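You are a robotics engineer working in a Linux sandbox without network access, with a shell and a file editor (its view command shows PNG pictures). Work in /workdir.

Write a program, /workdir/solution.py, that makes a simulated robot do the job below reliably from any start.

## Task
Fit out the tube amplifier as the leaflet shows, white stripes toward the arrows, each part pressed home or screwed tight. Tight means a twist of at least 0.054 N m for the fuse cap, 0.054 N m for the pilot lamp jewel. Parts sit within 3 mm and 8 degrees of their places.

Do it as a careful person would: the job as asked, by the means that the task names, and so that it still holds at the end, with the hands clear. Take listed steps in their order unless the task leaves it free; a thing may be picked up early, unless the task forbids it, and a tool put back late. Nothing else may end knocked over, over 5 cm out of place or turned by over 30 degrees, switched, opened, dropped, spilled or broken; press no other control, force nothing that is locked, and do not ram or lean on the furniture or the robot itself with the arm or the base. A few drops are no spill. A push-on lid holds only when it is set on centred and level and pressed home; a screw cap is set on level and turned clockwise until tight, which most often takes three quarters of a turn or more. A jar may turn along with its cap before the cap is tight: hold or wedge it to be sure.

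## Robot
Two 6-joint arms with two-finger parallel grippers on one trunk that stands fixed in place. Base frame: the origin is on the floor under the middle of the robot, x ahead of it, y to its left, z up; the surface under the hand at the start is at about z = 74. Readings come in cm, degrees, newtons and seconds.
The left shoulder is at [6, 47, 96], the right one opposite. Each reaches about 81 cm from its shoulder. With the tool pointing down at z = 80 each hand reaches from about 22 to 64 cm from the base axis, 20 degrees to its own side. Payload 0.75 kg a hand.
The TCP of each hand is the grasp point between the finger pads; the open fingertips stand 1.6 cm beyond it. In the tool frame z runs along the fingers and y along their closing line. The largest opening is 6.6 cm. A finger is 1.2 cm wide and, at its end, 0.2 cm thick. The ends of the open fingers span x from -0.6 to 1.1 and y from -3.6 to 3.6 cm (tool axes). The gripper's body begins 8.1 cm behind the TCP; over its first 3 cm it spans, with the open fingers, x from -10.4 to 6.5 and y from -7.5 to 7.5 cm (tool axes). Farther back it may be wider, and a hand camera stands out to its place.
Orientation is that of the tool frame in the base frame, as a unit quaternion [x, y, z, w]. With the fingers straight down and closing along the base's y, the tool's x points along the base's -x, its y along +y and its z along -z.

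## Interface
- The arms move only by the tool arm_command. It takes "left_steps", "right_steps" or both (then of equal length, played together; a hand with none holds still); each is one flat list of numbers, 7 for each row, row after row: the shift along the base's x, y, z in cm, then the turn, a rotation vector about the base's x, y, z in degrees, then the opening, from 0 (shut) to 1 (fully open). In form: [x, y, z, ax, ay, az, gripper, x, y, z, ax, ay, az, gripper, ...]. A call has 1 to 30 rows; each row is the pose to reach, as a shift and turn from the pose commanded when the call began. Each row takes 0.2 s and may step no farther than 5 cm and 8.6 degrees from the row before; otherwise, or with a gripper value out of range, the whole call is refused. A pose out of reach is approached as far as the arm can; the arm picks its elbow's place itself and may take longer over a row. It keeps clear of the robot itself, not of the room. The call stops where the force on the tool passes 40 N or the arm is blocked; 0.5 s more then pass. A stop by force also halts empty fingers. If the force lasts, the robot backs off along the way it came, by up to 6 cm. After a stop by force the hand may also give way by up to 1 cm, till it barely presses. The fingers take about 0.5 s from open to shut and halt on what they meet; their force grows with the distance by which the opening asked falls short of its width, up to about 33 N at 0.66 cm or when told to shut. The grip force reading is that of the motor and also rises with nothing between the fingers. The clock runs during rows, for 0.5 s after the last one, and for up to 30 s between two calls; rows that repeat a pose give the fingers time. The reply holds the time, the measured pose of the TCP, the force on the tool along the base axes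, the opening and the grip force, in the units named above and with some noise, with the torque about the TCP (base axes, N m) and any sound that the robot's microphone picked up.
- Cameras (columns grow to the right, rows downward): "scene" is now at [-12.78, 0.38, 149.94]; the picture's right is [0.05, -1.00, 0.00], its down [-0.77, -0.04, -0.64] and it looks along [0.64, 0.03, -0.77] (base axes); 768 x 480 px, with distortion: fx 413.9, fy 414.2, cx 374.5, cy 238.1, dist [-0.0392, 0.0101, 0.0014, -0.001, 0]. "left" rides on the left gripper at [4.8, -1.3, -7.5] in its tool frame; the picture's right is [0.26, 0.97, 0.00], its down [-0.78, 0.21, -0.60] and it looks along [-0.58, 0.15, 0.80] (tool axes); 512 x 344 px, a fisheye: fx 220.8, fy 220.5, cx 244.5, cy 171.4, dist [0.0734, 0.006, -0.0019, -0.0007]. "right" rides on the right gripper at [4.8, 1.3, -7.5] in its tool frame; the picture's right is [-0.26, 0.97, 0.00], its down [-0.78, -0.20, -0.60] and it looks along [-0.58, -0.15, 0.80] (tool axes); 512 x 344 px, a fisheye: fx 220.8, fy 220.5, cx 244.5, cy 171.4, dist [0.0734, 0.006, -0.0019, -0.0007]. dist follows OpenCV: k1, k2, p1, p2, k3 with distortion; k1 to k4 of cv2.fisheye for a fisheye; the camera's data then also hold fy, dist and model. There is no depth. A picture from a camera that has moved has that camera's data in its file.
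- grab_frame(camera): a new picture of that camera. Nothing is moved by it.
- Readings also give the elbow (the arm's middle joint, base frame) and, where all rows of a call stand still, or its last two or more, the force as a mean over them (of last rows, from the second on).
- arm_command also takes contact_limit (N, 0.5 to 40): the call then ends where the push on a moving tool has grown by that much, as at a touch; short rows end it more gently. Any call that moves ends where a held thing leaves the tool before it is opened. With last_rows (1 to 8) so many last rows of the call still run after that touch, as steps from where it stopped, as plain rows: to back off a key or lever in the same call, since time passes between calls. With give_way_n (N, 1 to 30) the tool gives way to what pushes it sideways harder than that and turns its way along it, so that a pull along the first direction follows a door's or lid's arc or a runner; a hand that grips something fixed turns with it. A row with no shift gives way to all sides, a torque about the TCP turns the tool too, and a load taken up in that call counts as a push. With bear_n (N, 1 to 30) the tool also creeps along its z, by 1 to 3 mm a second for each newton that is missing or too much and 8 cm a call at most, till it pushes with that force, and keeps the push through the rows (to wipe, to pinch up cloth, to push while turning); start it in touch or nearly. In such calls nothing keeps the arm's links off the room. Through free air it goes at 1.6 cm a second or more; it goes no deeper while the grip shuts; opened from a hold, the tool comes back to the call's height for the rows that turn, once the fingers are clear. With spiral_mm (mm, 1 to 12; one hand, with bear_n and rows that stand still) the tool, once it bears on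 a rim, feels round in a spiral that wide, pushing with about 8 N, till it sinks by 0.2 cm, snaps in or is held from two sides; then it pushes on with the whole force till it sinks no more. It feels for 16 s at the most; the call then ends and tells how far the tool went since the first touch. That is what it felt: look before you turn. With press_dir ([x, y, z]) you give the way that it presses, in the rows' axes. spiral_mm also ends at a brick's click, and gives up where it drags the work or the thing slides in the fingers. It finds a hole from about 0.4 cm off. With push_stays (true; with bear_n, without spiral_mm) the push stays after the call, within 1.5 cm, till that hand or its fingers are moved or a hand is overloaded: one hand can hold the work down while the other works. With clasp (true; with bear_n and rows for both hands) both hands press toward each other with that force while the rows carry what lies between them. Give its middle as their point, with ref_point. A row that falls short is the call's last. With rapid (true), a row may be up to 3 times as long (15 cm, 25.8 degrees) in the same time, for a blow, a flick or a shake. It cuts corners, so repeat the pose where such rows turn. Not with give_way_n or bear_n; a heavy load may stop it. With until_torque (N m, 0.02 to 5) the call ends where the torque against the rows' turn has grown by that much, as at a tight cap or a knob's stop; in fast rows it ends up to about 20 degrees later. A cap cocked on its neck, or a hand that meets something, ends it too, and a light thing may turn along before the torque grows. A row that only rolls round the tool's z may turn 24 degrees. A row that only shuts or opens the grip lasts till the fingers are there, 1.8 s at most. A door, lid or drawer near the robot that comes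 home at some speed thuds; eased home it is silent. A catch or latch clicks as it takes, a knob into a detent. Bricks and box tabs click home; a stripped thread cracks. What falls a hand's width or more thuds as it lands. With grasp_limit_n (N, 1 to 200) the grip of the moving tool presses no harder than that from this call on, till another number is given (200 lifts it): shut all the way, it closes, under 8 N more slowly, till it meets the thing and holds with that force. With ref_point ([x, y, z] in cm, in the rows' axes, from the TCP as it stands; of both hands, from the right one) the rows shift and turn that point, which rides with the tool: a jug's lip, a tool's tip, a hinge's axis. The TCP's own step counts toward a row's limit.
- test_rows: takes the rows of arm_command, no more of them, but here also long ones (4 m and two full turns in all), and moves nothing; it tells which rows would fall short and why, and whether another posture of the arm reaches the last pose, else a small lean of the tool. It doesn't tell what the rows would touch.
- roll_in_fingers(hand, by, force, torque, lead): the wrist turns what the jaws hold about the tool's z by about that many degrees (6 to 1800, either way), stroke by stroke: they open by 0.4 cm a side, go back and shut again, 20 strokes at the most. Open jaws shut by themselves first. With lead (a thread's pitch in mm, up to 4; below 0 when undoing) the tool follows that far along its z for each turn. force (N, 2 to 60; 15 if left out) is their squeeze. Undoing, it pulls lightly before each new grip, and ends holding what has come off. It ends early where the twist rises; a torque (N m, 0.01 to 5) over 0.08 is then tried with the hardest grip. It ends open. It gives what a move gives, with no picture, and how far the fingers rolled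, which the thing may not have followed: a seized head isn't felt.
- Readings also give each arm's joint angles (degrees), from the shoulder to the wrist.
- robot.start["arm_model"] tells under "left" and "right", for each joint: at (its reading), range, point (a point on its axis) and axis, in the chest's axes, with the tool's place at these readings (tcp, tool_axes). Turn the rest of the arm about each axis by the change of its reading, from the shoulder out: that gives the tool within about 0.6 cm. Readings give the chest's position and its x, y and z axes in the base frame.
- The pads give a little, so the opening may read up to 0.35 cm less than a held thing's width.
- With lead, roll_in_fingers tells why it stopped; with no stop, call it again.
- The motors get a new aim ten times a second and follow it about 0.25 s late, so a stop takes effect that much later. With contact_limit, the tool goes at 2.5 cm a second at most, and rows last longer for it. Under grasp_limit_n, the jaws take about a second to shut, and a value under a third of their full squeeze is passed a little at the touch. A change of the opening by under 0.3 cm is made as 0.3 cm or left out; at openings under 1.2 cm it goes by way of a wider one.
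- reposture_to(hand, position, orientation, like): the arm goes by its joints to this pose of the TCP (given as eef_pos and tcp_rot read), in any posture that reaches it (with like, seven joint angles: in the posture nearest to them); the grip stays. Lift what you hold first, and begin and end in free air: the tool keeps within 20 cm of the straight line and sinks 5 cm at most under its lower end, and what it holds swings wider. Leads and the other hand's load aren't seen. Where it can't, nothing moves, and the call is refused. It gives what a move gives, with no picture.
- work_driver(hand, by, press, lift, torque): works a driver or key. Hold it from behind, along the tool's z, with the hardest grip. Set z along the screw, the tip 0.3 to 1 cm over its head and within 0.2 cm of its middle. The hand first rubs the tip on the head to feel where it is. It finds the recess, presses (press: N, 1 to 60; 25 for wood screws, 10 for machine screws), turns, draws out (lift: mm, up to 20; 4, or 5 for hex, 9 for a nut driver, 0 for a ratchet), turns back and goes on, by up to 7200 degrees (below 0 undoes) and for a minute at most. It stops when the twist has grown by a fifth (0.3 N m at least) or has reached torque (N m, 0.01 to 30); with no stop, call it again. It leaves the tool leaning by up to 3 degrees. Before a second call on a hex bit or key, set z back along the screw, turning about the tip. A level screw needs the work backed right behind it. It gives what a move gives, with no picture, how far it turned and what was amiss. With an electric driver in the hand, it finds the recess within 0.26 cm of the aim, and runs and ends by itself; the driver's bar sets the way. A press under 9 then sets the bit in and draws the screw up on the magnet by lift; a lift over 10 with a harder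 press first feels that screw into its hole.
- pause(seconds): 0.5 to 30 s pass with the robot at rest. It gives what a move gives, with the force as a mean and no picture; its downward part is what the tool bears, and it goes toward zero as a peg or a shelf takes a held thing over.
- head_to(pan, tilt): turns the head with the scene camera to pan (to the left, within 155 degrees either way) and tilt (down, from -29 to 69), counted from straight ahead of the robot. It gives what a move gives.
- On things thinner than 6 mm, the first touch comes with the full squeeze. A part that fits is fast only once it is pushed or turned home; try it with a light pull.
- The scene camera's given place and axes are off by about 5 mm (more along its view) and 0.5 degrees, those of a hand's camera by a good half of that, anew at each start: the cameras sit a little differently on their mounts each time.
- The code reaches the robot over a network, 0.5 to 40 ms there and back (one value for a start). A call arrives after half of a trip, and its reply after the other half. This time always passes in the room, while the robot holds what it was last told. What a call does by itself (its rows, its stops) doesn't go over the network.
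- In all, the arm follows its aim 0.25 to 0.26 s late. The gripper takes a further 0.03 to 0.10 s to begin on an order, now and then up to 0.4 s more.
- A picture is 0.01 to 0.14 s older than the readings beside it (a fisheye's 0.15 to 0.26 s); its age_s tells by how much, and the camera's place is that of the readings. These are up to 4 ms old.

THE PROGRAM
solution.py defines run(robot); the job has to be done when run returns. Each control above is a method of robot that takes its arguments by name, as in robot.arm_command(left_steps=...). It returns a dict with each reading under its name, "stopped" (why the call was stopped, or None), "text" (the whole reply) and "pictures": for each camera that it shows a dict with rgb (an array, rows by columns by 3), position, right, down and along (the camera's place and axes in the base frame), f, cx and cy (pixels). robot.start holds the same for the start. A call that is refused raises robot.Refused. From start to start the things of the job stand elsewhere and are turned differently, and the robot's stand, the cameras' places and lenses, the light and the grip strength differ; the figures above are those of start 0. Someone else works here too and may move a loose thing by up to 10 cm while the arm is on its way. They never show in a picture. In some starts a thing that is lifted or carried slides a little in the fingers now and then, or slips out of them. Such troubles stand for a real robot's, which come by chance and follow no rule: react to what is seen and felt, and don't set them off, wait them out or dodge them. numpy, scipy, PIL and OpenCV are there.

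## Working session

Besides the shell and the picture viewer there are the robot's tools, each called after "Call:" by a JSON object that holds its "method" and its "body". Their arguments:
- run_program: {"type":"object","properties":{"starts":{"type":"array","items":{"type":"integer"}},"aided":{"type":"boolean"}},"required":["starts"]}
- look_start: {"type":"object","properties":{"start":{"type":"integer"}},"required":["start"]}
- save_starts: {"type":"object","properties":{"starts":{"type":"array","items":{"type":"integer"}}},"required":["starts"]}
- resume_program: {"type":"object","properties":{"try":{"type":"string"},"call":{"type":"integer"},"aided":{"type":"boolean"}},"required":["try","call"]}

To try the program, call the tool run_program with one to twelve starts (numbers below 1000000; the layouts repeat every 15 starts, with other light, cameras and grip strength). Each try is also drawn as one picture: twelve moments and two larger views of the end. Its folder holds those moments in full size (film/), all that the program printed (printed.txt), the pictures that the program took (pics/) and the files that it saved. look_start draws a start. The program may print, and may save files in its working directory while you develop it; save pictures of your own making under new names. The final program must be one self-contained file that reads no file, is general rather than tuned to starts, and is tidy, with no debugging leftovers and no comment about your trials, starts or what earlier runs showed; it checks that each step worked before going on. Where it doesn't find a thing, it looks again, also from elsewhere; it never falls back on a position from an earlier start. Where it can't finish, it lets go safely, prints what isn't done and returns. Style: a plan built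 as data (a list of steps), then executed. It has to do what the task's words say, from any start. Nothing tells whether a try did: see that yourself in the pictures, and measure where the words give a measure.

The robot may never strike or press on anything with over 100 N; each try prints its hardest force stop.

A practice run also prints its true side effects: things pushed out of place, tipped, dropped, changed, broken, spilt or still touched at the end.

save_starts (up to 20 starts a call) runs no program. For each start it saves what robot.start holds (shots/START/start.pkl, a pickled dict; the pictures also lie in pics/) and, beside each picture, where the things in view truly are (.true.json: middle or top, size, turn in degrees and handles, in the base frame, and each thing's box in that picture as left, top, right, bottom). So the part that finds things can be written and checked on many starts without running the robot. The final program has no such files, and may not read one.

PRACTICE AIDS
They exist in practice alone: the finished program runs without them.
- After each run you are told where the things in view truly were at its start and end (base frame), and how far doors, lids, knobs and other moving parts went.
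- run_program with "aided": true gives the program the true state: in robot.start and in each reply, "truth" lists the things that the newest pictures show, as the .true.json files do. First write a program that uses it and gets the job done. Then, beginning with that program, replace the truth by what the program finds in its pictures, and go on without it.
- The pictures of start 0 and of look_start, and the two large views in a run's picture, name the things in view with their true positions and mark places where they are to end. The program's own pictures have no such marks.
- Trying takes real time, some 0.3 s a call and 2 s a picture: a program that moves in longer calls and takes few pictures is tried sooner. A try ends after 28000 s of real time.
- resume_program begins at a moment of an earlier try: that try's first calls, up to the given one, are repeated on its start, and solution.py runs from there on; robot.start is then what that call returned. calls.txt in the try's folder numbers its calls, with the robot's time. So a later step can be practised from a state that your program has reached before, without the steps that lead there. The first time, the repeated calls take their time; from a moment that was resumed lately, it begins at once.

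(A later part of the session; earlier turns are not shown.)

Call:
{"method": "run_program", "body": {"starts": [117,118,119,120,121,122,123,124,125,126,127,128]}}

```text
start 117: the program ran to its end; ended at 1640 s after 1007 calls; force stops 0; side effects: none; picture: runs/040_start117/film.png
truly, at the start (base frame, cm): amplifier chassis middle [46.8, -1.3, 80.1], turned -96.0 degrees; power tube middle [58.4, 40.6, 80.2], turned -69.0 degrees; power tube middle [58.5, 34.2, 80.2], turned -124.0 degrees; power tube middle [58.7, 27.8, 80.2], turned -89.0 degrees; power tube middle [52.4, 40.5, 80.2], turned -34.0 degrees; rectifier tube middle [65.6, -33.4, 81.0], turned -123.0 degrees; plug-in capacitor middle [66.6, -26.7, 79.2], turned -68.0 degrees; plug-in capacitor middle [64.7, -39.5, 79.2], turned -148.0 degrees; preamp tube middle [52.5, 34.1, 78.3], turned -109.0 degrees; tube shield middle [37.1, 23.4, 77.1], turned -67.0 degrees; control knob middle [52.1, -26.2, 75.0], turned -105.0 degrees; preamp tube middle [52.7, 27.7, 78.3], turned -49.0 degrees; tube shield middle [28.6, 21.1, 77.1], turned -91.0 degrees; control knob middle [38.8, -24.2, 75.0], turned -74.0 degrees; preamp tube middle [47.1, 27.5, 78.3], turned -79.0 degrees; tube shield middle [53.1, 21.2, 77.1], turned -73.0 degrees
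truly, at the end (base frame, cm): amplifier chassis middle [46.8, -1.3, 80.1], turned -96.0 degrees; power tube middle [48.6, 7.3, 85.3], turned -95.0 degrees; power tube middle [47.3, -4.3, 85.3], turned -96.0 degrees; power tube middle [47.9, 1.5, 85.3], turned -96.0 degrees; power tube middle [49.2, 13.0, 85.3], turned -95.0 degrees; rectifier tube middle [46.7, -10.0, 86.0], turned -96.0 degrees; plug-in capacitor middle [40.9, -12.9, 84.3], turned -97.0 degrees; plug-in capacitor middle [46.0, -15.8, 84.3], turned -97.0 degrees; tube shield middle [42.3, -0.8, 82.8], turned 89.0 degrees; control knob middle [37.0, -8.8, 80.9], turned 38.0 degrees; tube shield middle [42.9, 5.0, 82.8], turned 71.0 degrees; control knob middle [36.3, -14.7, 80.9], turned 149.0 degrees; tube shield middle [43.5, 10.7, 82.8], turned -54.0 degrees; control knob middle [37.6, -2.8, 80.9], turned 138.0 degrees; fuse cap middle [41.6, -6.6, 82.1], turned 122.0 degrees; pilot lamp jewel middle [39.3, 14.6, 81.0], turned 125.0 degrees
All parts are fitted.

start 118: the program ran to its end; ended at 1612 s after 1010 calls; force stops 0; side effects: none; picture: runs/040_start118/film.png
truly, at the start (base frame, cm): amplifier chassis middle [52.2, -1.7, 80.1], turned -87.0 degrees; power tube middle [61.5, 42.1, 80.2], turned -63.0 degrees; power tube middle [62.3, 35.8, 80.2], turned -118.0 degrees; power tube middle [63.1, 29.4, 80.2], turned -83.0 degrees; power tube middle [55.5, 41.4, 80.2], turned -28.0 degrees; rectifier tube middle [65.7, -33.7, 81.0], turned -129.0 degrees; plug-in capacitor middle [67.3, -27.1, 79.2], turned -74.0 degrees; plug-in capacitor middle [64.2, -39.8, 79.2], turned -154.0 degrees; preamp tube middle [56.3, 35.0, 78.3], turned -103.0 degrees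; tube shield middle [36.1, 21.0, 77.1], turned -101.0 degrees; control knob middle [34.4, -13.9, 75.0], turned -113.0 degrees; preamp tube middle [57.1, 28.7, 78.3], turned -43.0 degrees; tube shield middle [39.1, 27.5, 77.1], turned -106.0 degrees; control knob middle [50.3, -36.2, 75.0], turned -54.0 degrees; preamp tube middle [51.6, 28.0, 78.3], turned -73.0 degrees; tube shield middle [30.9, 24.5, 77.1], turned -124.0 degrees
truly, at the end (base frame, cm): amplifier chassis middle [52.2, -1.7, 80.1], turned -87.0 degrees; power tube middle [52.6, 7.0, 85.3], turned -86.0 degrees; power tube middle [53.2, -4.6, 85.3], turned -87.0 degrees; power tube middle [52.9, 1.2, 85.3], turned -86.0 degrees; power tube middle [52.3, 12.8, 85.3], turned -87.0 degrees; rectifier tube middle [53.5, -10.4, 86.0], turned -87.0 degrees; plug-in capacitor middle [48.4, -14.2, 84.3], turned -87.0 degrees; plug-in capacitor middle [53.9, -16.2, 84.3], turned -88.0 degrees; tube shield middle [47.3, 3.8, 82.8], turned 134.0 degrees; control knob middle [43.7, -10.7, 80.9], turned -7.0 degrees; tube shield middle [47.6, -2.0, 82.8], turned 104.0 degrees; control knob middle [43.4, -4.7, 80.9], turned 113.0 degrees; tube shield middle [47.0, 9.6, 82.8], turned 115.0 degrees; control knob middle [44.0, -16.7, 80.9], turned 18.0 degrees; fuse cap middle [48.0, -7.8, 82.1], turned -180.0 degrees; pilot lamp jewel middle [42.3, 12.7, 81.0], turned 169.0 degrees
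All parts are fitted.

start 119: the program ran to its end; ended at 1630 s after 993 calls; force stops 0; side effects: none; picture: runs/040_start119/film.png
truly, at the start (base frame, cm): amplifier chassis middle [55.9, -2.4, 80.1], turned -86.0 degrees; power tube middle [69.0, 37.8, 80.2], turned -92.0 degrees; power tube middle [66.5, 31.8, 80.2], turned -147.0 degrees; power tube middle [64.1, 25.9, 80.2], turned -112.0 degrees; power tube middle [63.4, 40.0, 80.2], turned -57.0 degrees; rectifier tube middle [64.9, -36.2, 81.0], turned -109.0 degrees; plug-in capacitor middle [64.2, -29.4, 79.2], turned -54.0 degrees; plug-in capacitor middle [65.6, -42.3, 79.2], turned -134.0 degrees; preamp tube middle [61.0, 34.1, 78.3], turned -132.0 degrees; tube shield middle [32.1, 17.9, 77.1], turned -63.0 degrees; control knob middle [35.0, -13.4, 75.0], turned -63.0 degrees; preamp tube middle [58.6, 28.2, 78.3], turned -72.0 degrees; tube shield middle [35.4, 24.5, 77.1], turned -62.0 degrees; control knob middle [33.0, -26.6, 75.0], turned -55.0 degrees; preamp tube middle [53.4, 30.3, 78.3], turned -102.0 degrees; tube shield middle [41.3, 29.8, 77.1], turned -65.0 degrees
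truly, at the end (base frame, cm): amplifier chassis middle [55.9, -2.4, 80.1], turned -86.0 degrees; power tube middle [56.9, -5.2, 85.3], turned -84.0 degrees; power tube middle [55.6, 12.1, 85.3], turned -88.0 degrees; power tube middle [56.5, 0.6, 85.3], turned -84.0 degrees; power tube middle [56.0, 6.4, 85.3], turned -88.0 degrees; rectifier tube middle [57.4, -11.0, 86.0], turned -86.0 degrees; plug-in capacitor middle [52.3, -14.9, 84.3], turned -85.0 degrees; plug-in capacitor middle [57.8, -16.8, 84.3], turned -85.0 degrees; tube shield middle [50.9, 3.1, 82.8], turned 101.0 degrees; control knob middle [47.1, -5.6, 80.9], turned 136.0 degrees; tube shield middle [50.4, 8.8, 82.8], turned 100.0 degrees; control knob middle [47.6, -11.5, 80.9], turned 136.0 degrees; tube shield middle [51.3, -2.7, 82.8], turned 61.0 degrees; control knob middle [48.0, -17.5, 80.9], turned 45.0 degrees; fuse cap middle [51.8, -8.5, 82.1], turned 28.0 degrees; pilot lamp jewel middle [45.6, 11.9, 81.0], turned 116.0 degrees
fit: the preamp tube is not where it was
All parts are fitted.

start 120: the program ran to its end; ended at 1665 s after 1035 calls; force stops 0; side effects: none; picture: runs/040_start120/film.png
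truly, at the start (base frame, cm): amplifier chassis middle [47.4, 8.9, 80.1], turned -89.0 degrees; glass fuse middle [63.8, -20.5, 76.0], turned -86.0 degrees; power tube middle [66.8, 47.5, 80.2], turned -79.0 degrees; power tube middle [65.8, 41.1, 80.2], turned -134.0 degrees; power tube middle [64.9, 34.8, 80.2], turned -99.0 degrees; power tube middle [60.8, 48.4, 80.2], turned -44.0 degrees; rectifier tube middle [69.7, -23.5, 81.0], turned -111.0 degrees; plug-in capacitor middle [69.3, -16.7, 79.2], turned -56.0 degrees; plug-in capacitor middle [70.1, -29.7, 79.2], turned -136.0 degrees; preamp tube middle [59.9, 42.0, 78.3], turned -119.0 degrees; tube shield middle [28.8, 26.9, 77.1], turned -113.0 degrees; control knob middle [34.4, -13.6, 75.0], turned -103.0 degrees; preamp tube middle [58.9, 35.7, 78.3], turned -59.0 degrees; tube shield middle [46.5, 42.5, 77.1], turned -65.0 degrees; control knob middle [53.8, -27.0, 75.0], turned -65.0 degrees; preamp tube middle [53.4, 36.5, 78.3], turned -89.0 degrees
truly, at the end (base frame, cm): amplifier chassis middle [47.4, 8.9, 80.1], turned -89.0 degrees; power tube middle [48.2, 11.8, 85.3], turned -89.0 degrees; power tube middle [48.0, 23.4, 85.3], turned -89.0 degrees; power tube middle [48.1, 17.6, 85.3], turned -89.0 degrees; power tube middle [48.3, 6.0, 85.3], turned -88.0 degrees; rectifier tube middle [48.4, 0.2, 86.0], turned -91.0 degrees; plug-in capacitor middle [43.0, -3.3, 84.3], turned -90.0 degrees; plug-in capacitor middle [48.4, -5.6, 84.3], turned -86.0 degrees; tube shield middle [42.7, 14.6, 82.8], turned 128.0 degrees; control knob middle [38.6, 0.3, 80.9], turned -14.0 degrees; tube shield middle [42.8, 8.8, 82.8], turned 135.0 degrees; control knob middle [38.6, -5.7, 80.9],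 turned 78.0 degrees; tube shield middle [42.7, 20.4, 82.8], turned 7.0 degrees; control knob middle [38.5, 6.3, 80.9], turned 76.0 degrees; fuse cap middle [42.9, 3.1, 82.1], turned 83.0 degrees; pilot lamp jewel middle [38.0, 23.8, 81.0], turned 152.0 degrees
All parts are fitted.

start 121: the program ran to its end; ended at 1686 s after 1056 calls; force stops 0; side effects: none; picture: runs/040_start121/film.png
truly, at the start (base frame, cm): amplifier chassis middle [55.1, 1.3, 80.1], turned -90.0 degrees; power tube middle [62.0, 37.1, 80.2], turned -69.0 degrees; power tube middle [62.1, 30.7, 80.2], turned -124.0 degrees; power tube middle [62.3, 24.3, 80.2], turned -89.0 degrees; power tube middle [56.0, 36.9, 80.2], turned -34.0 degrees; rectifier tube middle [66.6, -35.0, 81.0], turned -120.0 degrees; plug-in capacitor middle [67.2, -28.2, 79.2], turned -65.0 degrees; plug-in capacitor middle [66.0, -41.1, 79.2], turned -145.0 degrees; preamp tube middle [56.1, 30.5, 78.3], turned -109.0 degrees; tube shield middle [32.4, 12.0, 77.1], turned -125.0 degrees; control knob middle [34.2, -19.8, 75.0], turned -114.0 degrees; preamp tube middle [56.3, 24.1, 78.3], turned -49.0 degrees; tube shield middle [35.6, 20.4, 77.1], turned -74.0 degrees; control knob middle [52.9, -32.1, 75.0], turned -124.0 degrees; preamp tube middle [50.7, 24.0, 78.3], turned -79.0 degrees; tube shield middle [29.8, 25.0, 77.1], turned -98.0 degrees
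truly, at the end (base frame, cm): amplifier chassis middle [55.1, 1.3, 80.1], turned -90.0 degrees; power tube middle [55.9, 10.0, 85.3], turned -89.0 degrees; power tube middle [56.0, -1.6, 85.3], turned -90.0 degrees; power tube middle [55.9, 4.2, 85.3], turned -90.0 degrees; power tube middle [55.9, 15.8, 85.3], turned -90.0 degrees; rectifier tube middle [56.0, -7.4, 86.0], turned -90.0 degrees; plug-in capacitor middle [50.5, -10.9, 84.3], turned -90.0 degrees; plug-in capacitor middle [56.0, -13.2, 84.3], turned -93.0 degrees; tube shield middle [50.5, 1.3, 82.8], turned 31.0 degrees; control knob middle [46.2, -13.2, 80.9], turned 10.0 degrees; tube shield middle [50.5, 7.1, 82.8], turned 155.0 degrees; control knob middle [46.2, -1.2, 80.9], turned 45.0 degrees; tube shield middle [50.5, 12.9, 82.8], turned 52.0 degrees; control knob middle [46.2, -7.2, 80.9], turned 21.0 degrees; fuse cap middle [50.6, -4.5, 82.1], turned 127.0 degrees; pilot lamp jewel middle [45.9, 16.3, 81.0], turned 120.0 degrees
All parts are fitted.

start 122: the program ran to its end; ended at 33 s after 22 calls; force stops 0; side effects: none; picture: runs/040_start122/film.png
truly, at the start (base frame, cm): amplifier chassis middle [55.7, 9.6, 80.1], turned -84.0 degrees; power tube middle [65.2, 48.9, 80.2], turned -90.0 degrees; power tube middle [63.0, 42.9, 80.2], turned -145.0 degrees; power tube middle [60.8, 36.9, 80.2], turned -110.0 degrees; power tube middle [59.6, 51.0, 80.2], turned -55.0 degrees; rectifier tube middle [67.1, -25.9, 81.0], turned -124.0 degrees; plug-in capacitor middle [68.2, -19.2, 79.2], turned -69.0 degrees; plug-in capacitor middle [66.1, -32.0, 79.2], turned -149.0 degrees; preamp tube middle [57.4, 45.0, 78.3], turned -130.0 degrees;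 tube shield middle [31.3, 26.9, 77.1], turned -89.0 degrees; control knob middle [29.6, -8.5, 75.0], turned -93.0 degrees; preamp tube middle [55.2, 38.9, 78.3], turned -70.0 degrees; tube shield middle [37.3, 33.5, 77.1], turned -96.0 degrees; control knob middle [28.7, -15.3, 75.0], turned -65.0 degrees; preamp tube middle [49.9, 40.8, 78.3], turned -100.0 degrees; tube shield middle [32.2, 44.4, 77.1], turned -59.0 degrees
truly, at the end (base frame, cm): amplifier chassis middle [55.7, 9.6, 80.1], turned -84.0 degrees; power tube middle [65.2, 48.9, 80.2], turned -90.0 degrees; power tube middle [63.0, 42.9, 80.2], turned -145.0 degrees; power tube middle [60.8, 36.9, 80.2], turned -110.0 degrees; power tube middle [59.6, 51.0, 80.2], turned -55.0 degrees; rectifier tube middle [67.1, -25.9, 81.0], turned -124.0 degrees; plug-in capacitor middle [68.2, -19.2, 79.2], turned -69.0 degrees; plug-in capacitor middle [66.1, -32.0, 79.2], turned -149.0 degrees; preamp tube middle [57.4, 45.0, 78.3], turned -130.0 degrees; tube shield middle [31.3, 26.9, 77.1], turned -89.0 degrees; control knob middle [29.6, -8.5, 75.0], turned -93.0 degrees; preamp tube middle [55.2, 38.9, 78.3], turned -70.0 degrees; tube shield middle [37.3, 33.5, 77.1], turned -96.0 degrees; control knob middle [28.7, -15.3, 75.0], turned -65.0 degrees; preamp tube middle [49.9, 40.8, 78.3], turned -100.0 degrees; tube shield middle [32.2, 44.4, 77.1], turned -59.0 degrees
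set_up: the left hand's camera can't make out the chassis
Not done: the power tube at 2.9, 1.0 cm from the middle of the chassis.
Not done: the power tube at -2.9, 1.0 cm from the middle of the chassis.
Not done: the power tube at -8.7, 1.0 cm from the middle of the chassis.
Not done: the power tube at -14.5, 1.0 cm from the middle of the chassis.
Not done: the rectifier at 8.7, 1.0 cm from the middle of the chassis.
Not done: the capacitor at 14.5, 1.0 cm from the middle of the chassis.
Not done: the capacitor at 12.2, -4.4 cm from the middle of the chassis.
Not done: the fuse at 5.8, -4.4 cm from the middle of the chassis.
Not done: the preamp tube at 0.0, -4.4 cm from the middle of the chassis.
Not done: the preamp tube at -5.8, -4.4 cm from the middle of the chassis.
Not done: the preamp tube at -11.6, -4.4 cm from the middle of the chassis.
Not done: the fuse cap at 5.8, -4.4 cm from the middle of the chassis.
Not done: the shield at 0.0, -4.4 cm from the middle of the chassis.
Not done: the shield at -5.8, -4.4 cm from the middle of the chassis.
Not done: the shield at -11.6, -4.4 cm from the middle of the chassis.
Not done: the jewel at -15.0, -9.0 cm from the middle of the chassis.
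Not done: the knob at 2.5, -8.8 cm from the middle of the chassis.
Not done: the knob at 8.5, -8.8 cm from the middle of the chassis.
Not done: the knob at 14.5, -8.8 cm from the middle of the chassis.

start 123: the program ran to its end; ended at 1539 s after 946 calls; force stops 0; side effects: none; picture: runs/040_start123/film.png
truly, at the start (base frame, cm): amplifier chassis middle [50.4, -0.7, 80.1], turned -77.0 degrees; glass fuse middle [53.5, -28.7, 76.0], turned -95.0 degrees; power tube middle [59.4, 40.9, 80.2], turned -73.0 degrees; power tube middle [59.0, 34.5, 80.2], turned -128.0 degrees; power tube middle [58.7, 28.2, 80.2], turned -93.0 degrees; power tube middle [53.4, 41.3, 80.2], turned -38.0 degrees; rectifier tube middle [58.9, -32.5, 81.0], turned -120.0 degrees; plug-in capacitor middle [59.4, -25.8, 79.2], turned -65.0 degrees; plug-in capacitor middle [58.3, -38.7, 79.2], turned -145.0 degrees; preamp tube middle [53.0, 34.9, 78.3], turned -113.0 degrees; tube shield middle [30.5, 19.2, 77.1], turned -59.0 degrees; control knob middle [29.0, -13.0, 75.0], turned -74.0 degrees; preamp tube middle [52.7, 28.5, 78.3], turned -53.0 degrees; tube shield middle [39.2, 25.5, 77.1], turned -85.0 degrees; control knob middle [38.5, -27.4, 75.0], turned -88.0 degrees; preamp tube middle [47.1, 28.8, 78.3], turned -83.0 degrees
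truly, at the end (base frame, cm): amplifier chassis middle [50.4, -0.7, 80.1], turned -77.0 degrees; power tube middle [49.2, 8.0, 85.3], turned -77.0 degrees; power tube middle [51.8, -3.3, 85.3], turned -79.0 degrees; power tube middle [50.5, 2.3, 85.3], turned -77.0 degrees; power tube middle [47.9, 13.6, 85.3], turned -77.0 degrees; rectifier tube middle [53.1, -9.0, 86.0], turned -78.0 degrees; plug-in capacitor middle [48.6, -13.6, 84.3], turned -78.0 degrees; plug-in capacitor middle [54.5, -14.6, 84.3], turned -79.0 degrees; tube shield middle [44.6, 3.9, 82.8], turned -170.0 degrees; control knob middle [42.2, -5.1, 80.9], turned 67.0 degrees; tube shield middle [45.9, -1.7, 82.8], turned 141.0 degrees; control knob middle [43.5, -11.0, 80.9], turned 43.0 degrees; tube shield middle [43.3, 9.6, 82.8], turned 159.0 degrees; control knob middle [44.9, -16.8, 80.9], turned 60.0 degrees; fuse cap middle [47.2, -7.4, 82.1], turned 60.0 degrees; pilot lamp jewel middle [38.1, 11.9, 81.0], turned 147.0 degrees
All parts are fitted.

start 124: the program ran to its end; ended at 1615 s after 1014 calls; force stops 0; side effects: none; picture: runs/040_start124/film.png
truly, at the start (base frame, cm): amplifier chassis middle [49.8, -2.7, 80.1], turned -89.0 degrees; power tube middle [66.0, 39.0, 80.2], turned -87.0 degrees; power tube middle [64.2, 32.9, 80.2], turned -142.0 degrees; power tube middle [62.4, 26.7, 80.2], turned -107.0 degrees; power tube middle [60.3, 40.7, 80.2], turned -52.0 degrees; rectifier tube middle [59.6, -35.6, 81.0], turned -108.0 degrees; plug-in capacitor middle [58.8, -28.9, 79.2], turned -53.0 degrees; plug-in capacitor middle [60.3, -41.8, 79.2], turned -133.0 degrees; preamp tube middle [58.5, 34.6, 78.3], turned -127.0 degrees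; tube shield middle [39.7, 24.0, 77.1], turned -105.0 degrees; control knob middle [29.2, -13.6, 75.0], turned -65.0 degrees; preamp tube middle [56.6, 28.4, 78.3], turned -67.0 degrees; tube shield middle [34.6, 15.3, 77.1], turned -114.0 degrees; control knob middle [38.7, -25.6, 75.0], turned -102.0 degrees; preamp tube middle [51.3, 30.0, 78.3], turned -97.0 degrees; tube shield middle [32.2, 26.9, 77.1], turned -117.0 degrees
truly, at the end (base frame, cm): amplifier chassis middle [49.8, -2.7, 80.1], turned -89.0 degrees; power tube middle [50.7, -5.6, 85.3], turned -90.0 degrees; power tube middle [50.3, 11.8, 85.3], turned -90.0 degrees; power tube middle [50.4, 6.0, 85.3], turned -89.0 degrees; power tube middle [50.6, 0.2, 85.3], turned -89.0 degrees; rectifier tube middle [50.8, -11.4, 86.0], turned -88.0 degrees; plug-in capacitor middle [45.4, -15.0, 84.3], turned -90.0 degrees; plug-in capacitor middle [50.9, -17.2, 84.3], turned -90.0 degrees; tube shield middle [45.2, -2.8, 82.8], turned 111.0 degrees; control knob middle [40.9, -5.4, 80.9], turned 61.0 degrees; tube shield middle [45.0, 8.7, 82.8], turned 54.0 degrees; control knob middle [41.2, -17.4, 80.9], turned 126.0 degrees; tube shield middle [45.1, 3.0, 82.8], turned 117.0 degrees; control knob middle [41.0, -11.4, 80.9], turned -53.0 degrees; fuse cap middle [45.4, -8.6, 82.1], turned 127.0 degrees; pilot lamp jewel middle [40.3, 12.0, 81.0], turned 145.0 degrees
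fit: the knob is not where it was
All parts are fitted.

start 125: the program ran to its end; ended at 1620 s after 997 calls; force stops 0; side effects: none; picture: runs/040_start125/film.png
truly, at the start (base frame, cm): amplifier chassis middle [51.3, -0.8, 80.1], turned -92.0 degrees; power tube middle [57.3, 43.2, 80.2], turned -35.0 degrees; power tube middle [61.0, 38.0, 80.2], turned -90.0 degrees; power tube middle [64.6, 32.8, 80.2], turned -55.0 degrees; power tube middle [52.4, 39.8, 80.2], turned 0.0 degrees; rectifier tube middle [64.4, -34.6, 81.0], turned -109.0 degrees; plug-in capacitor middle [63.6, -27.9, 79.2], turned -54.0 degrees; plug-in capacitor middle [65.0, -40.8, 79.2], turned -134.0 degrees; preamp tube middle [56.1, 34.6, 78.3], turned -75.0 degrees; tube shield middle [38.0, 22.9, 77.1], turned -98.0 degrees; control knob middle [31.4, -23.4, 75.0], turned -125.0 degrees; preamp tube middle [59.7, 29.3, 78.3], turned -15.0 degrees; tube shield middle [37.3, 28.4, 77.1], turned -115.0 degrees; control knob middle [39.8, -31.1, 75.0], turned -86.0 degrees; preamp tube middle [55.2, 26.1, 78.3], turned -45.0 degrees; tube shield middle [28.3, 23.1, 77.1], turned -84.0 degrees
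truly, at the end (base frame, cm): amplifier chassis middle [51.3, -0.8, 80.1], turned -92.0 degrees; power tube middle [52.4, 7.8, 85.3], turned -94.0 degrees; power tube middle [52.0, -3.7, 85.3], turned -91.0 degrees; power tube middle [52.2, 2.1, 85.3], turned -92.0 degrees; power tube middle [52.6, 13.6, 85.3], turned -91.0 degrees; rectifier tube middle [51.9, -9.5, 86.0], turned -92.0 degrees; plug-in capacitor middle [46.4, -12.9, 84.3], turned -91.0 degrees; plug-in capacitor middle [51.7, -15.3, 84.3], turned -93.0 degrees; tube shield middle [46.7, -0.7, 82.8], turned 51.0 degrees; control knob middle [41.9, -15.0, 80.9], turned 123.0 degrees; tube shield middle [47.1, 10.9, 82.8], turned 28.0 degrees; control knob middle [42.1, -9.0, 80.9], turned -34.0 degrees; tube shield middle [46.9, 5.1, 82.8], turned 79.0 degrees; control knob middle [42.3, -3.0, 80.9], turned -164.0 degrees; fuse cap middle [46.6, -6.5, 82.1], turned 34.0 degrees; pilot lamp jewel middle [42.6, 14.5, 81.0], turned 79.0 degrees
All parts are fitted.

start 126: the program ran to its end; ended at 1668 s after 1067 calls; force stops 0; side effects: none; picture: runs/040_start126/film.png
truly, at the start (base frame, cm): amplifier chassis middle [49.9, -1.2, 80.1], turned -86.0 degrees; power tube middle [59.1, 40.5, 80.2], turned -47.0 degrees; power tube middle [61.5, 34.6, 80.2], turned -102.0 degrees; power tube middle [64.0, 28.7, 80.2], turned -67.0 degrees; power tube middle [53.5, 38.2, 80.2], turned -12.0 degrees; rectifier tube middle [63.8, -31.8, 81.0], turned -116.0 degrees; plug-in capacitor middle [63.9, -25.0, 79.2], turned -61.0 degrees; plug-in capacitor middle [63.7, -38.0, 79.2], turned -141.0 degrees; preamp tube middle [56.0, 32.3, 78.3], turned -87.0 degrees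; tube shield middle [36.1, 21.7, 77.1], turned -81.0 degrees; control knob middle [42.3, -24.6, 75.0], turned -105.0 degrees; preamp tube middle [58.5, 26.4, 78.3], turned -27.0 degrees; tube shield middle [40.0, 27.7, 77.1], turned -119.0 degrees; control knob middle [50.3, -34.9, 75.0], turned -113.0 degrees; preamp tube middle [53.3, 24.3, 78.3], turned -57.0 degrees; tube shield middle [29.7, 22.7, 77.1], turned -55.0 degrees
truly, at the end (base frame, cm): amplifier chassis middle [49.9, -1.2, 80.1], turned -86.0 degrees; power tube middle [50.1, 7.5, 85.3], turned -85.0 degrees; power tube middle [50.9, -4.0, 85.3], turned -87.0 degrees; power tube middle [50.5, 1.7, 85.3], turned -85.0 degrees; power tube middle [49.7, 13.3, 85.3], turned -88.0 degrees; rectifier tube middle [51.3, -9.8, 86.0], turned -86.0 degrees; plug-in capacitor middle [46.1, -13.7, 84.3], turned -86.0 degrees; plug-in capacitor middle [51.6, -15.6, 84.3], turned -89.0 degrees; tube shield middle [45.3, -1.5, 82.8], turned 148.0 degrees; control knob middle [41.9, -16.3, 80.9], turned 98.0 degrees; tube shield middle [44.9, 4.3, 82.8], turned 103.0 degrees; control knob middle [41.1, -4.3, 80.9], turned 49.0 degrees; tube shield middle [44.5, 10.1, 82.8], turned 174.0 degrees; control knob middle [41.5, -10.3, 80.9], turned 16.0 degrees; fuse cap middle [45.7, -7.3, 82.1], turned 77.0 degrees; pilot lamp jewel middle [39.7, 13.1, 81.0], turned -169.0 degrees
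All parts are fitted.

start 127: the program ran to its end; ended at 1658 s after 1051 calls; force stops 0; side effects: none; picture: runs/040_start127/film.png
truly, at the start (base frame, cm): amplifier chassis middle [49.9, -0.5, 80.1], turned -90.0 degrees; power tube middle [64.6, 40.2, 80.2], turned -57.0 degrees; power tube middle [66.0, 33.9, 80.2], turned -112.0 degrees; power tube middle [67.4, 27.7, 80.2], turned -77.0 degrees; power tube middle [58.7, 38.8, 80.2], turned -22.0 degrees; rectifier tube middle [62.0, -35.3, 81.0], turned -110.0 degrees; plug-in capacitor middle [61.4, -28.5, 79.2], turned -55.0 degrees; plug-in capacitor middle [62.5, -41.4, 79.2], turned -135.0 degrees; preamp tube middle [60.2, 32.6, 78.3], turned -97.0 degrees; tube shield middle [38.2, 21.9, 77.1], turned -101.0 degrees; control knob middle [48.1, -22.3, 75.0], turned -109.0 degrees; preamp tube middle [61.6, 26.4, 78.3], turned -37.0 degrees; tube shield middle [39.2, 26.7, 77.1], turned -86.0 degrees; control knob middle [32.8, -19.8, 75.0], turned -81.0 degrees; preamp tube middle [56.1, 25.1, 78.3], turned -67.0 degrees; tube shield middle [46.3, 34.9, 77.1], turned -56.0 degrees
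truly, at the end (base frame, cm): amplifier chassis middle [49.9, -0.5, 80.1], turned -90.0 degrees; power tube middle [50.7, 2.4, 85.3], turned -91.0 degrees; power tube middle [50.6, -3.4, 85.3], turned -90.0 degrees; power tube middle [50.7, 14.0, 85.3], turned -89.0 degrees; power tube middle [50.7, 8.2, 85.3], turned -91.0 degrees; rectifier tube middle [50.6, -9.2, 86.0], turned -91.0 degrees; plug-in capacitor middle [45.2, -12.7, 84.3], turned -91.0 degrees; plug-in capacitor middle [50.6, -15.0, 84.3], turned -92.0 degrees; tube shield middle [45.3, 11.1, 82.8], turned 57.0 degrees; control knob middle [40.8, -15.0, 80.9], turned 106.0 degrees; tube shield middle [45.3, 5.3, 82.8], turned 40.0 degrees; control knob middle [40.8, -9.0, 80.9], turned -55.0 degrees; tube shield middle [45.3, -0.5, 82.8], turned 70.0 degrees; control knob middle [40.8, -3.0, 80.9], turned -174.0 degrees; fuse cap middle [45.2, -6.3, 82.1], turned 152.0 degrees; pilot lamp jewel middle [40.7, 14.5, 81.0], turned -180.0 degrees
All parts are fitted.

start 128: the program ran to its end; ended at 1621 s after 984 calls; force stops 0; side effects: none; picture: runs/040_start128/film.png
truly, at the start (base frame, cm): amplifier chassis middle [48.9, 0.3, 80.1], turned -88.0 degrees; glass fuse middle [55.4, -31.2, 76.0], turned -63.0 degrees; power tube middle [70.0, 39.1, 80.2], turned -77.0 degrees; power tube middle [69.1, 32.8, 80.2], turned -132.0 degrees; power tube middle [68.3, 26.4, 80.2], turned -97.0 degrees; power tube middle [64.0, 39.9, 80.2], turned -42.0 degrees; rectifier tube middle [62.0, -31.7, 81.0], turned -88.0 degrees; plug-in capacitor middle [58.9, -25.6, 79.2], turned -33.0 degrees; plug-in capacitor middle [64.7, -37.2, 79.2], turned -113.0 degrees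; preamp tube middle [63.2, 33.6, 78.3], turned -117.0 degrees; tube shield middle [43.3, 22.1, 77.1], turned -66.0 degrees; control knob middle [38.0, -23.3, 75.0], turned -96.0 degrees; preamp tube middle [62.4, 27.2, 78.3], turned -57.0 degrees; tube shield middle [40.4, 27.5, 77.1], turned -88.0 degrees; control knob middle [43.6, -22.8, 75.0], turned -122.0 degrees; preamp tube middle [56.8, 27.9, 78.3], turned -87.0 degrees
truly, at the end (base frame, cm): amplifier chassis middle [48.9, 0.3, 80.1], turned -88.0 degrees; power tube middle [49.8, -2.6, 85.3], turned -88.0 degrees; power tube middle [49.2, 14.8, 85.3], turned -88.0 degrees; power tube middle [49.4, 9.0, 85.3], turned -88.0 degrees; power tube middle [49.6, 3.2, 85.3], turned -87.0 degrees; rectifier tube middle [50.0, -8.4, 86.0], turned -89.0 degrees; plug-in capacitor middle [44.7, -12.1, 84.3], turned -86.0 degrees; plug-in capacitor middle [50.1, -14.2, 84.3], turned -89.0 degrees; tube shield middle [43.9, 11.7, 82.8], turned 33.0 degrees; control knob middle [40.0, -2.5, 80.9], turned 119.0 degrees; tube shield middle [44.3, 0.1, 82.8], turned 57.0 degrees; control knob middle [40.4, -14.5, 80.9], turned 130.0 degrees; tube shield middle [44.1, 5.9, 82.8], turned 50.0 degrees; control knob middle [40.2, -8.5, 80.9], turned 1.0 degrees; fuse cap middle [44.5, -5.7, 82.1], turned 75.0 degrees; pilot lamp jewel middle [39.2, 15.0, 81.0], turned 78.0 degrees
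All parts are fitted.
```

```bash
cd /workdir && ls && md5sum solution.py && ls runs/040_start122 runs/040_start122/pics && cat runs/040_start122/printed.txt && cat runs/040_start122/calls.txt
```

```text
build.sh
dev
pics
runs
shots
solution.py
src
start0
v
03a94ee5324f3abb291e46ca688f217c  solution.py
runs/040_start122:
calls.txt
film
film.png
pics
printed.txt
solution.py

runs/040_start122/pics:
000_left.json
000_left.png
000_right.json
000_right.png
000_scene.json
000_scene.png
004_scene.json
004_scene.png
008_left.json
008_left.png
010_left.json
010_left.png
012_left.json
012_left.png
015_left.json
015_left.png
017_left.json
017_left.png
020_left.json
020_left.png
022_left.json
022_left.png
025_left.json
025_left.png
set_up: the left hand's camera can't make out the chassis
Not done: the power tube at 2.9, 1.0 cm from the middle of the chassis.
Not done: the power tube at -2.9, 1.0 cm from the middle of the chassis.
Not done: the power tube at -8.7, 1.0 cm from the middle of the chassis.
Not done: the power tube at -14.5, 1.0 cm from the middle of the chassis.
Not done: the rectifier at 8.7, 1.0 cm from the middle of the chassis.
Not done: the capacitor at 14.5, 1.0 cm from the middle of the chassis.
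Not done: the capacitor at 12.2, -4.4 cm from the middle of the chassis.
Not done: the fuse at 5.8, -4.4 cm from the middle of the chassis.
Not done: the preamp tube at 0.0, -4.4 cm from the middle of the chassis.
Not done: the preamp tube at -5.8, -4.4 cm from the middle of the chassis.
Not done: the preamp tube at -11.6, -4.4 cm from the middle of the chassis.
Not done: the fuse cap at 5.8, -4.4 cm from the middle of the chassis.
Not done: the shield at 0.0, -4.4 cm from the middle of the chassis.
Not done: the shield at -5.8, -4.4 cm from the middle of the chassis.
Not done: the shield at -11.6, -4.4 cm from the middle of the chassis.
Not done: the jewel at -15.0, -9.0 cm from the middle of the chassis.
Not done: the knob at 2.5, -8.8 cm from the middle of the chassis.
Not done: the knob at 8.5, -8.8 cm from the middle of the chassis.
Not done: the knob at 14.5, -8.8 cm from the middle of the chassis.
1 1.6 s reposture_to
2 3.7 s reposture_to
3 4.8 s head_to
4 4.8 s grab_frame
5 8.7 s arm_command
6 10.4 s arm_command
7 10.4 s grab_frame
8 12.6 s arm_command
9 12.6 s grab_frame
10 14.8 s arm_command
11 14.8 s grab_frame
12 17.6 s arm_command
13 17.6 s grab_frame
14 20.3 s arm_command
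15 20.3 s grab_frame
16 23.0 s arm_command
17 23.0 s grab_frame
18 26.2 s arm_command
19 26.2 s grab_frame
20 28.6 s arm_command
21 28.6 s grab_frame
22 32.9 s arm_command
```

```bash
cd /workdir && cat src/20_chassis.py 2>/dev/null || ls src
```

```text
# ---------------------------------------------------------------- the chassis
# Its frame lies in the middle of the top plate: x to the right, y to the back, z up.

TABLE_Z = 74.0
PLATE_Z = TABLE_Z + 5.6
CHASSIS_HALF = (18.0, 11.5)
OCTALS = [(-14.5 + 5.8 * i, 1.0, 1.57) for i in range(6)] + [(12.2, -4.4, 1.57)]
NOVALS = [(x, -4.4, 1.0) for x in (-11.6, -5.8, 0.0)]
FUSE_HOLDER = (5.8, -4.4, 2.1)
SHAFTS = [(x, -8.8, 1.4) for x in (2.5, 8.5, 14.5)]
LAMP = (-15.0, -9.0, 1.1)
MARKS = ([("octal", place) for place in OCTALS] + [("noval", place) for place in NOVALS]
         + [("arrow", (x, y - 2.225, 0)) for x, y, _ in OCTALS]
         + [("arrow", (x, y - 2.03, 0)) for x, y, _ in NOVALS]
         + [("dot", (x + 1.9 * np.sin(a), y + 1.9 * np.cos(a), 0))
            for x, y, _ in SHAFTS for a in rad(27 * np.arange(-5, 6))])
MARK_SCALE = 20


def mark_pattern(kind):
    """How a mark looks from above, at MARK_SCALE pixels a cm."""
    half = round(MARK_SCALE * {"octal": 1.15, "noval": 0.85, "arrow": 0.5, "dot": 0.35}[kind])
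    size = 2 * half + 1
    line = (np.arange(4 * size) - (4 * size - 1) / 2) / (4 * MARK_SCALE)
    x, y = np.meshgrid(line, line)

    def holes(circle, radius, degrees):
        return np.any([np.hypot(x - circle * np.cos(a), y - circle * np.sin(a)) < radius
                       for a in rad(degrees)], axis=0)

    if kind == "octal":
        shade = np.where(np.hypot(x, y) < 1.55, 1.0, 0.4)
        shade[holes(0.87, 0.17, 22.5 + 45 * np.arange(8)) | (np.hypot(x, y) < 0.43)] = 0
        shade[(abs(x) < 0.13) & (y < 0) & (y > -0.55)] = 0
    elif kind == "noval":
        shade = np.where(np.hypot(x, y) < 1.15, 1.0, 0.5)
        shade[holes(0.6, 0.09, 36 * np.arange(1, 10) - 90)] = 0
    elif kind == "arrow":
        shade = (y > -0.3) & (abs(x) < 0.7 * (0.3 - y))
    else:
        shade = np.hypot(x, y) < 0.11
    return cv2.resize(shade.astype(np.float32), (size, size), interpolation=cv2.INTER_AREA)


PATTERNS = {kind: mark_pattern(kind) for kind in ("octal", "noval", "arrow", "dot")}


def match_mark(picture, camera, kind, place, window):
    """How well a mark fits round its place, for a camera posed in the chassis frame; None if unseen."""
    pixels = picture.project(np.array(place) + np.array([[0, 0, 0], [0.1, 0, 0], [0, 0.1, 0]]), camera)
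    sharpness = np.linalg.svd(10 * (pixels[1:] - pixels[0]))[1]
    if not picture.inside(pixels[0], 4) or sharpness[1] < (6.0 if kind in ("dot", "noval") else 2.0):
        return None
    pattern = cv2.GaussianBlur(PATTERNS[kind], (0, 0), 0.8 * MARK_SCALE / np.sqrt(sharpness.prod()),
                               borderType=cv2.BORDER_REPLICATE)
    half = len(pattern) // 2 + round(window * MARK_SCALE)
    line = np.arange(-half, half + 1) / MARK_SCALE
    x, y = np.meshgrid(line, line)
    patch = picture.read(picture.project(np.stack([x, y, 0 * x], -1) + place, camera))
    return cv2.matchTemplate(patch, pattern, cv2.TM_CCOEFF_NORMED)


def slide_onto_marks(picture, camera, window):
    """The camera pose shifted level so that the large marks fit best."""
    votes = np.zeros((2 * round(window * MARK_SCALE) + 1,) * 2, np.float32)
    for kind, place in MARKS:
        scores = match_mark(picture, camera, kind, place, window) if kind in ("octal", "arrow") else None
        if scores is not None:
            slack = np.ones((1 + 2 * round(1.6 * window),) * 2)
            votes += cv2.dilate(np.clip(scores - 0.6, 0, 1), slack) * (2 if kind == "octal" else 1)
    shift, _ = summit(cv2.GaussianBlur(votes, (0, 0), 3))
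    return camera if shift is None else nudged(camera, np.r_[-shift / MARK_SCALE, 0, 0, 0, 0])


@dataclass
class Fix:
    """A camera's pose in the chassis frame, as the marks in one picture give it."""
    camera: np.ndarray
    information: np.ndarray
    marks: int


def fix_on_chassis(picture, guess, spread, turn_spread, search=0.0, others=()):
    """Locate a camera by the marks on the chassis, from a guess that is good to about the spreads."""
    camera = slide_onto_marks(picture, guess, search) if search else guess
    guess = camera
    hidden = hidden_by(picture, apply(picture.pose @ inverse(guess), [place for _, place in MARKS]), others)
    prior = np.r_[[1 / spread] * 3, [1 / turn_spread] * 3]
    for window in (0.9, 0.5, 0.3, 0.25) if turn_spread > rad(1) else (0.4, 0.25):
        places, pixels, large = [], [], 0
        for kind, place in itertools.compress(MARKS, ~hidden):
            if kind in ("noval", "dot") and window > 0.4:
                continue
            scores = match_mark(picture, camera, kind, place, window)
            shift, score = (None, 0) if scores is None else summit(scores)
            if score > (0.8 if kind == "dot" else 0.77):
                places.append(place)
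                pixels.append(picture.project(place + np.r_[shift / MARK_SCALE, 0], camera))
                large += kind != "dot"
        if len(places) < 4 or large < 2:
            return None

        def misfit(step):
            seen = picture.project(places, nudged(guess, step)) - pixels
            return np.r_[seen.ravel() / 0.25, step * prior]

        fit = least_squares(misfit, difference(camera, guess), loss="soft_l1", x_scale=1 / prior)
        camera = nudged(guess, fit.x)
    good = norm(fit.fun[:-6].reshape(-1, 2), axis=1) < 3
    if good.sum() < max(4, 0.6 * len(good)):
        return None
    return Fix(camera, fit.jac.T @ fit.jac, int(good.sum()))


def plan_view(picture, height, corner, size, step):
    """The picture as it lies on a level plane; rows run along x, columns along y."""
    x, y = np.meshgrid(*[corner[i] + step * np.arange(round(size[i] / step)) for i in (0, 1)], indexing="ij")
    return picture.read(picture.project(np.stack([x, y, height + 0 * x], -1)), picture.rgb)


def find_chassis(picture):
    """The fix of a scene picture on the chassis, found by the pattern of its white sockets; None if unseen."""
    corner, step = np.array([20.0, -45.0]), 0.25
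    light = np.log(plan_view(picture, PLATE_Z + 1.3, corner, (70, 90), step).min(axis=2) + 15)
    blobs = np.clip(cv2.GaussianBlur(light, (0, 0), 0.8 / step) - cv2.GaussianBlur(light, (0, 0), 2 / step), -1, 0.3)
    frame, score = best_placing([(blobs, place) for place in OCTALS + NOVALS], corner, step, rad(np.arange(0, 360, 2)))
    if score < 0.12:
        return None
    return fix_on_chassis(picture, inverse(raised(frame, PLATE_Z)) @ picture.pose, 0.7, rad(1.1))


def level_chassis(picture, fix):
    """The chassis pose that a picture's fix gives, as it stands level on the table."""
    found = picture.pose @ inverse(fix.camera)
    return pose([*picture.point_at(picture.project(found[:3, 3]), PLATE_Z)[:2], PLATE_Z], rot_z(yaw_of(found)))


def best_placing(members, corner, step, yaws):
    """The level pose at which a pattern of places, each with its own score map, has the best mean score."""
    best = (None, -np.inf)
    for yaw in yaws:
        total = 0
        for scores, place in members:
            rows, columns = rot_z(yaw)[:2, :2] @ place[:2] / step
            total = total + cv2.warpAffine(scores, np.array([[1, 0, -columns], [0, 1, -rows]]), scores.shape[::-1])
        peak = np.unravel_index(np.argmax(total), total.shape)
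        if total[peak] / len(members) > best[1]:
            best = pose([*(corner + step * np.array(peak)), 0], rot_z(yaw)), total[peak] / len(members)
    return best
```

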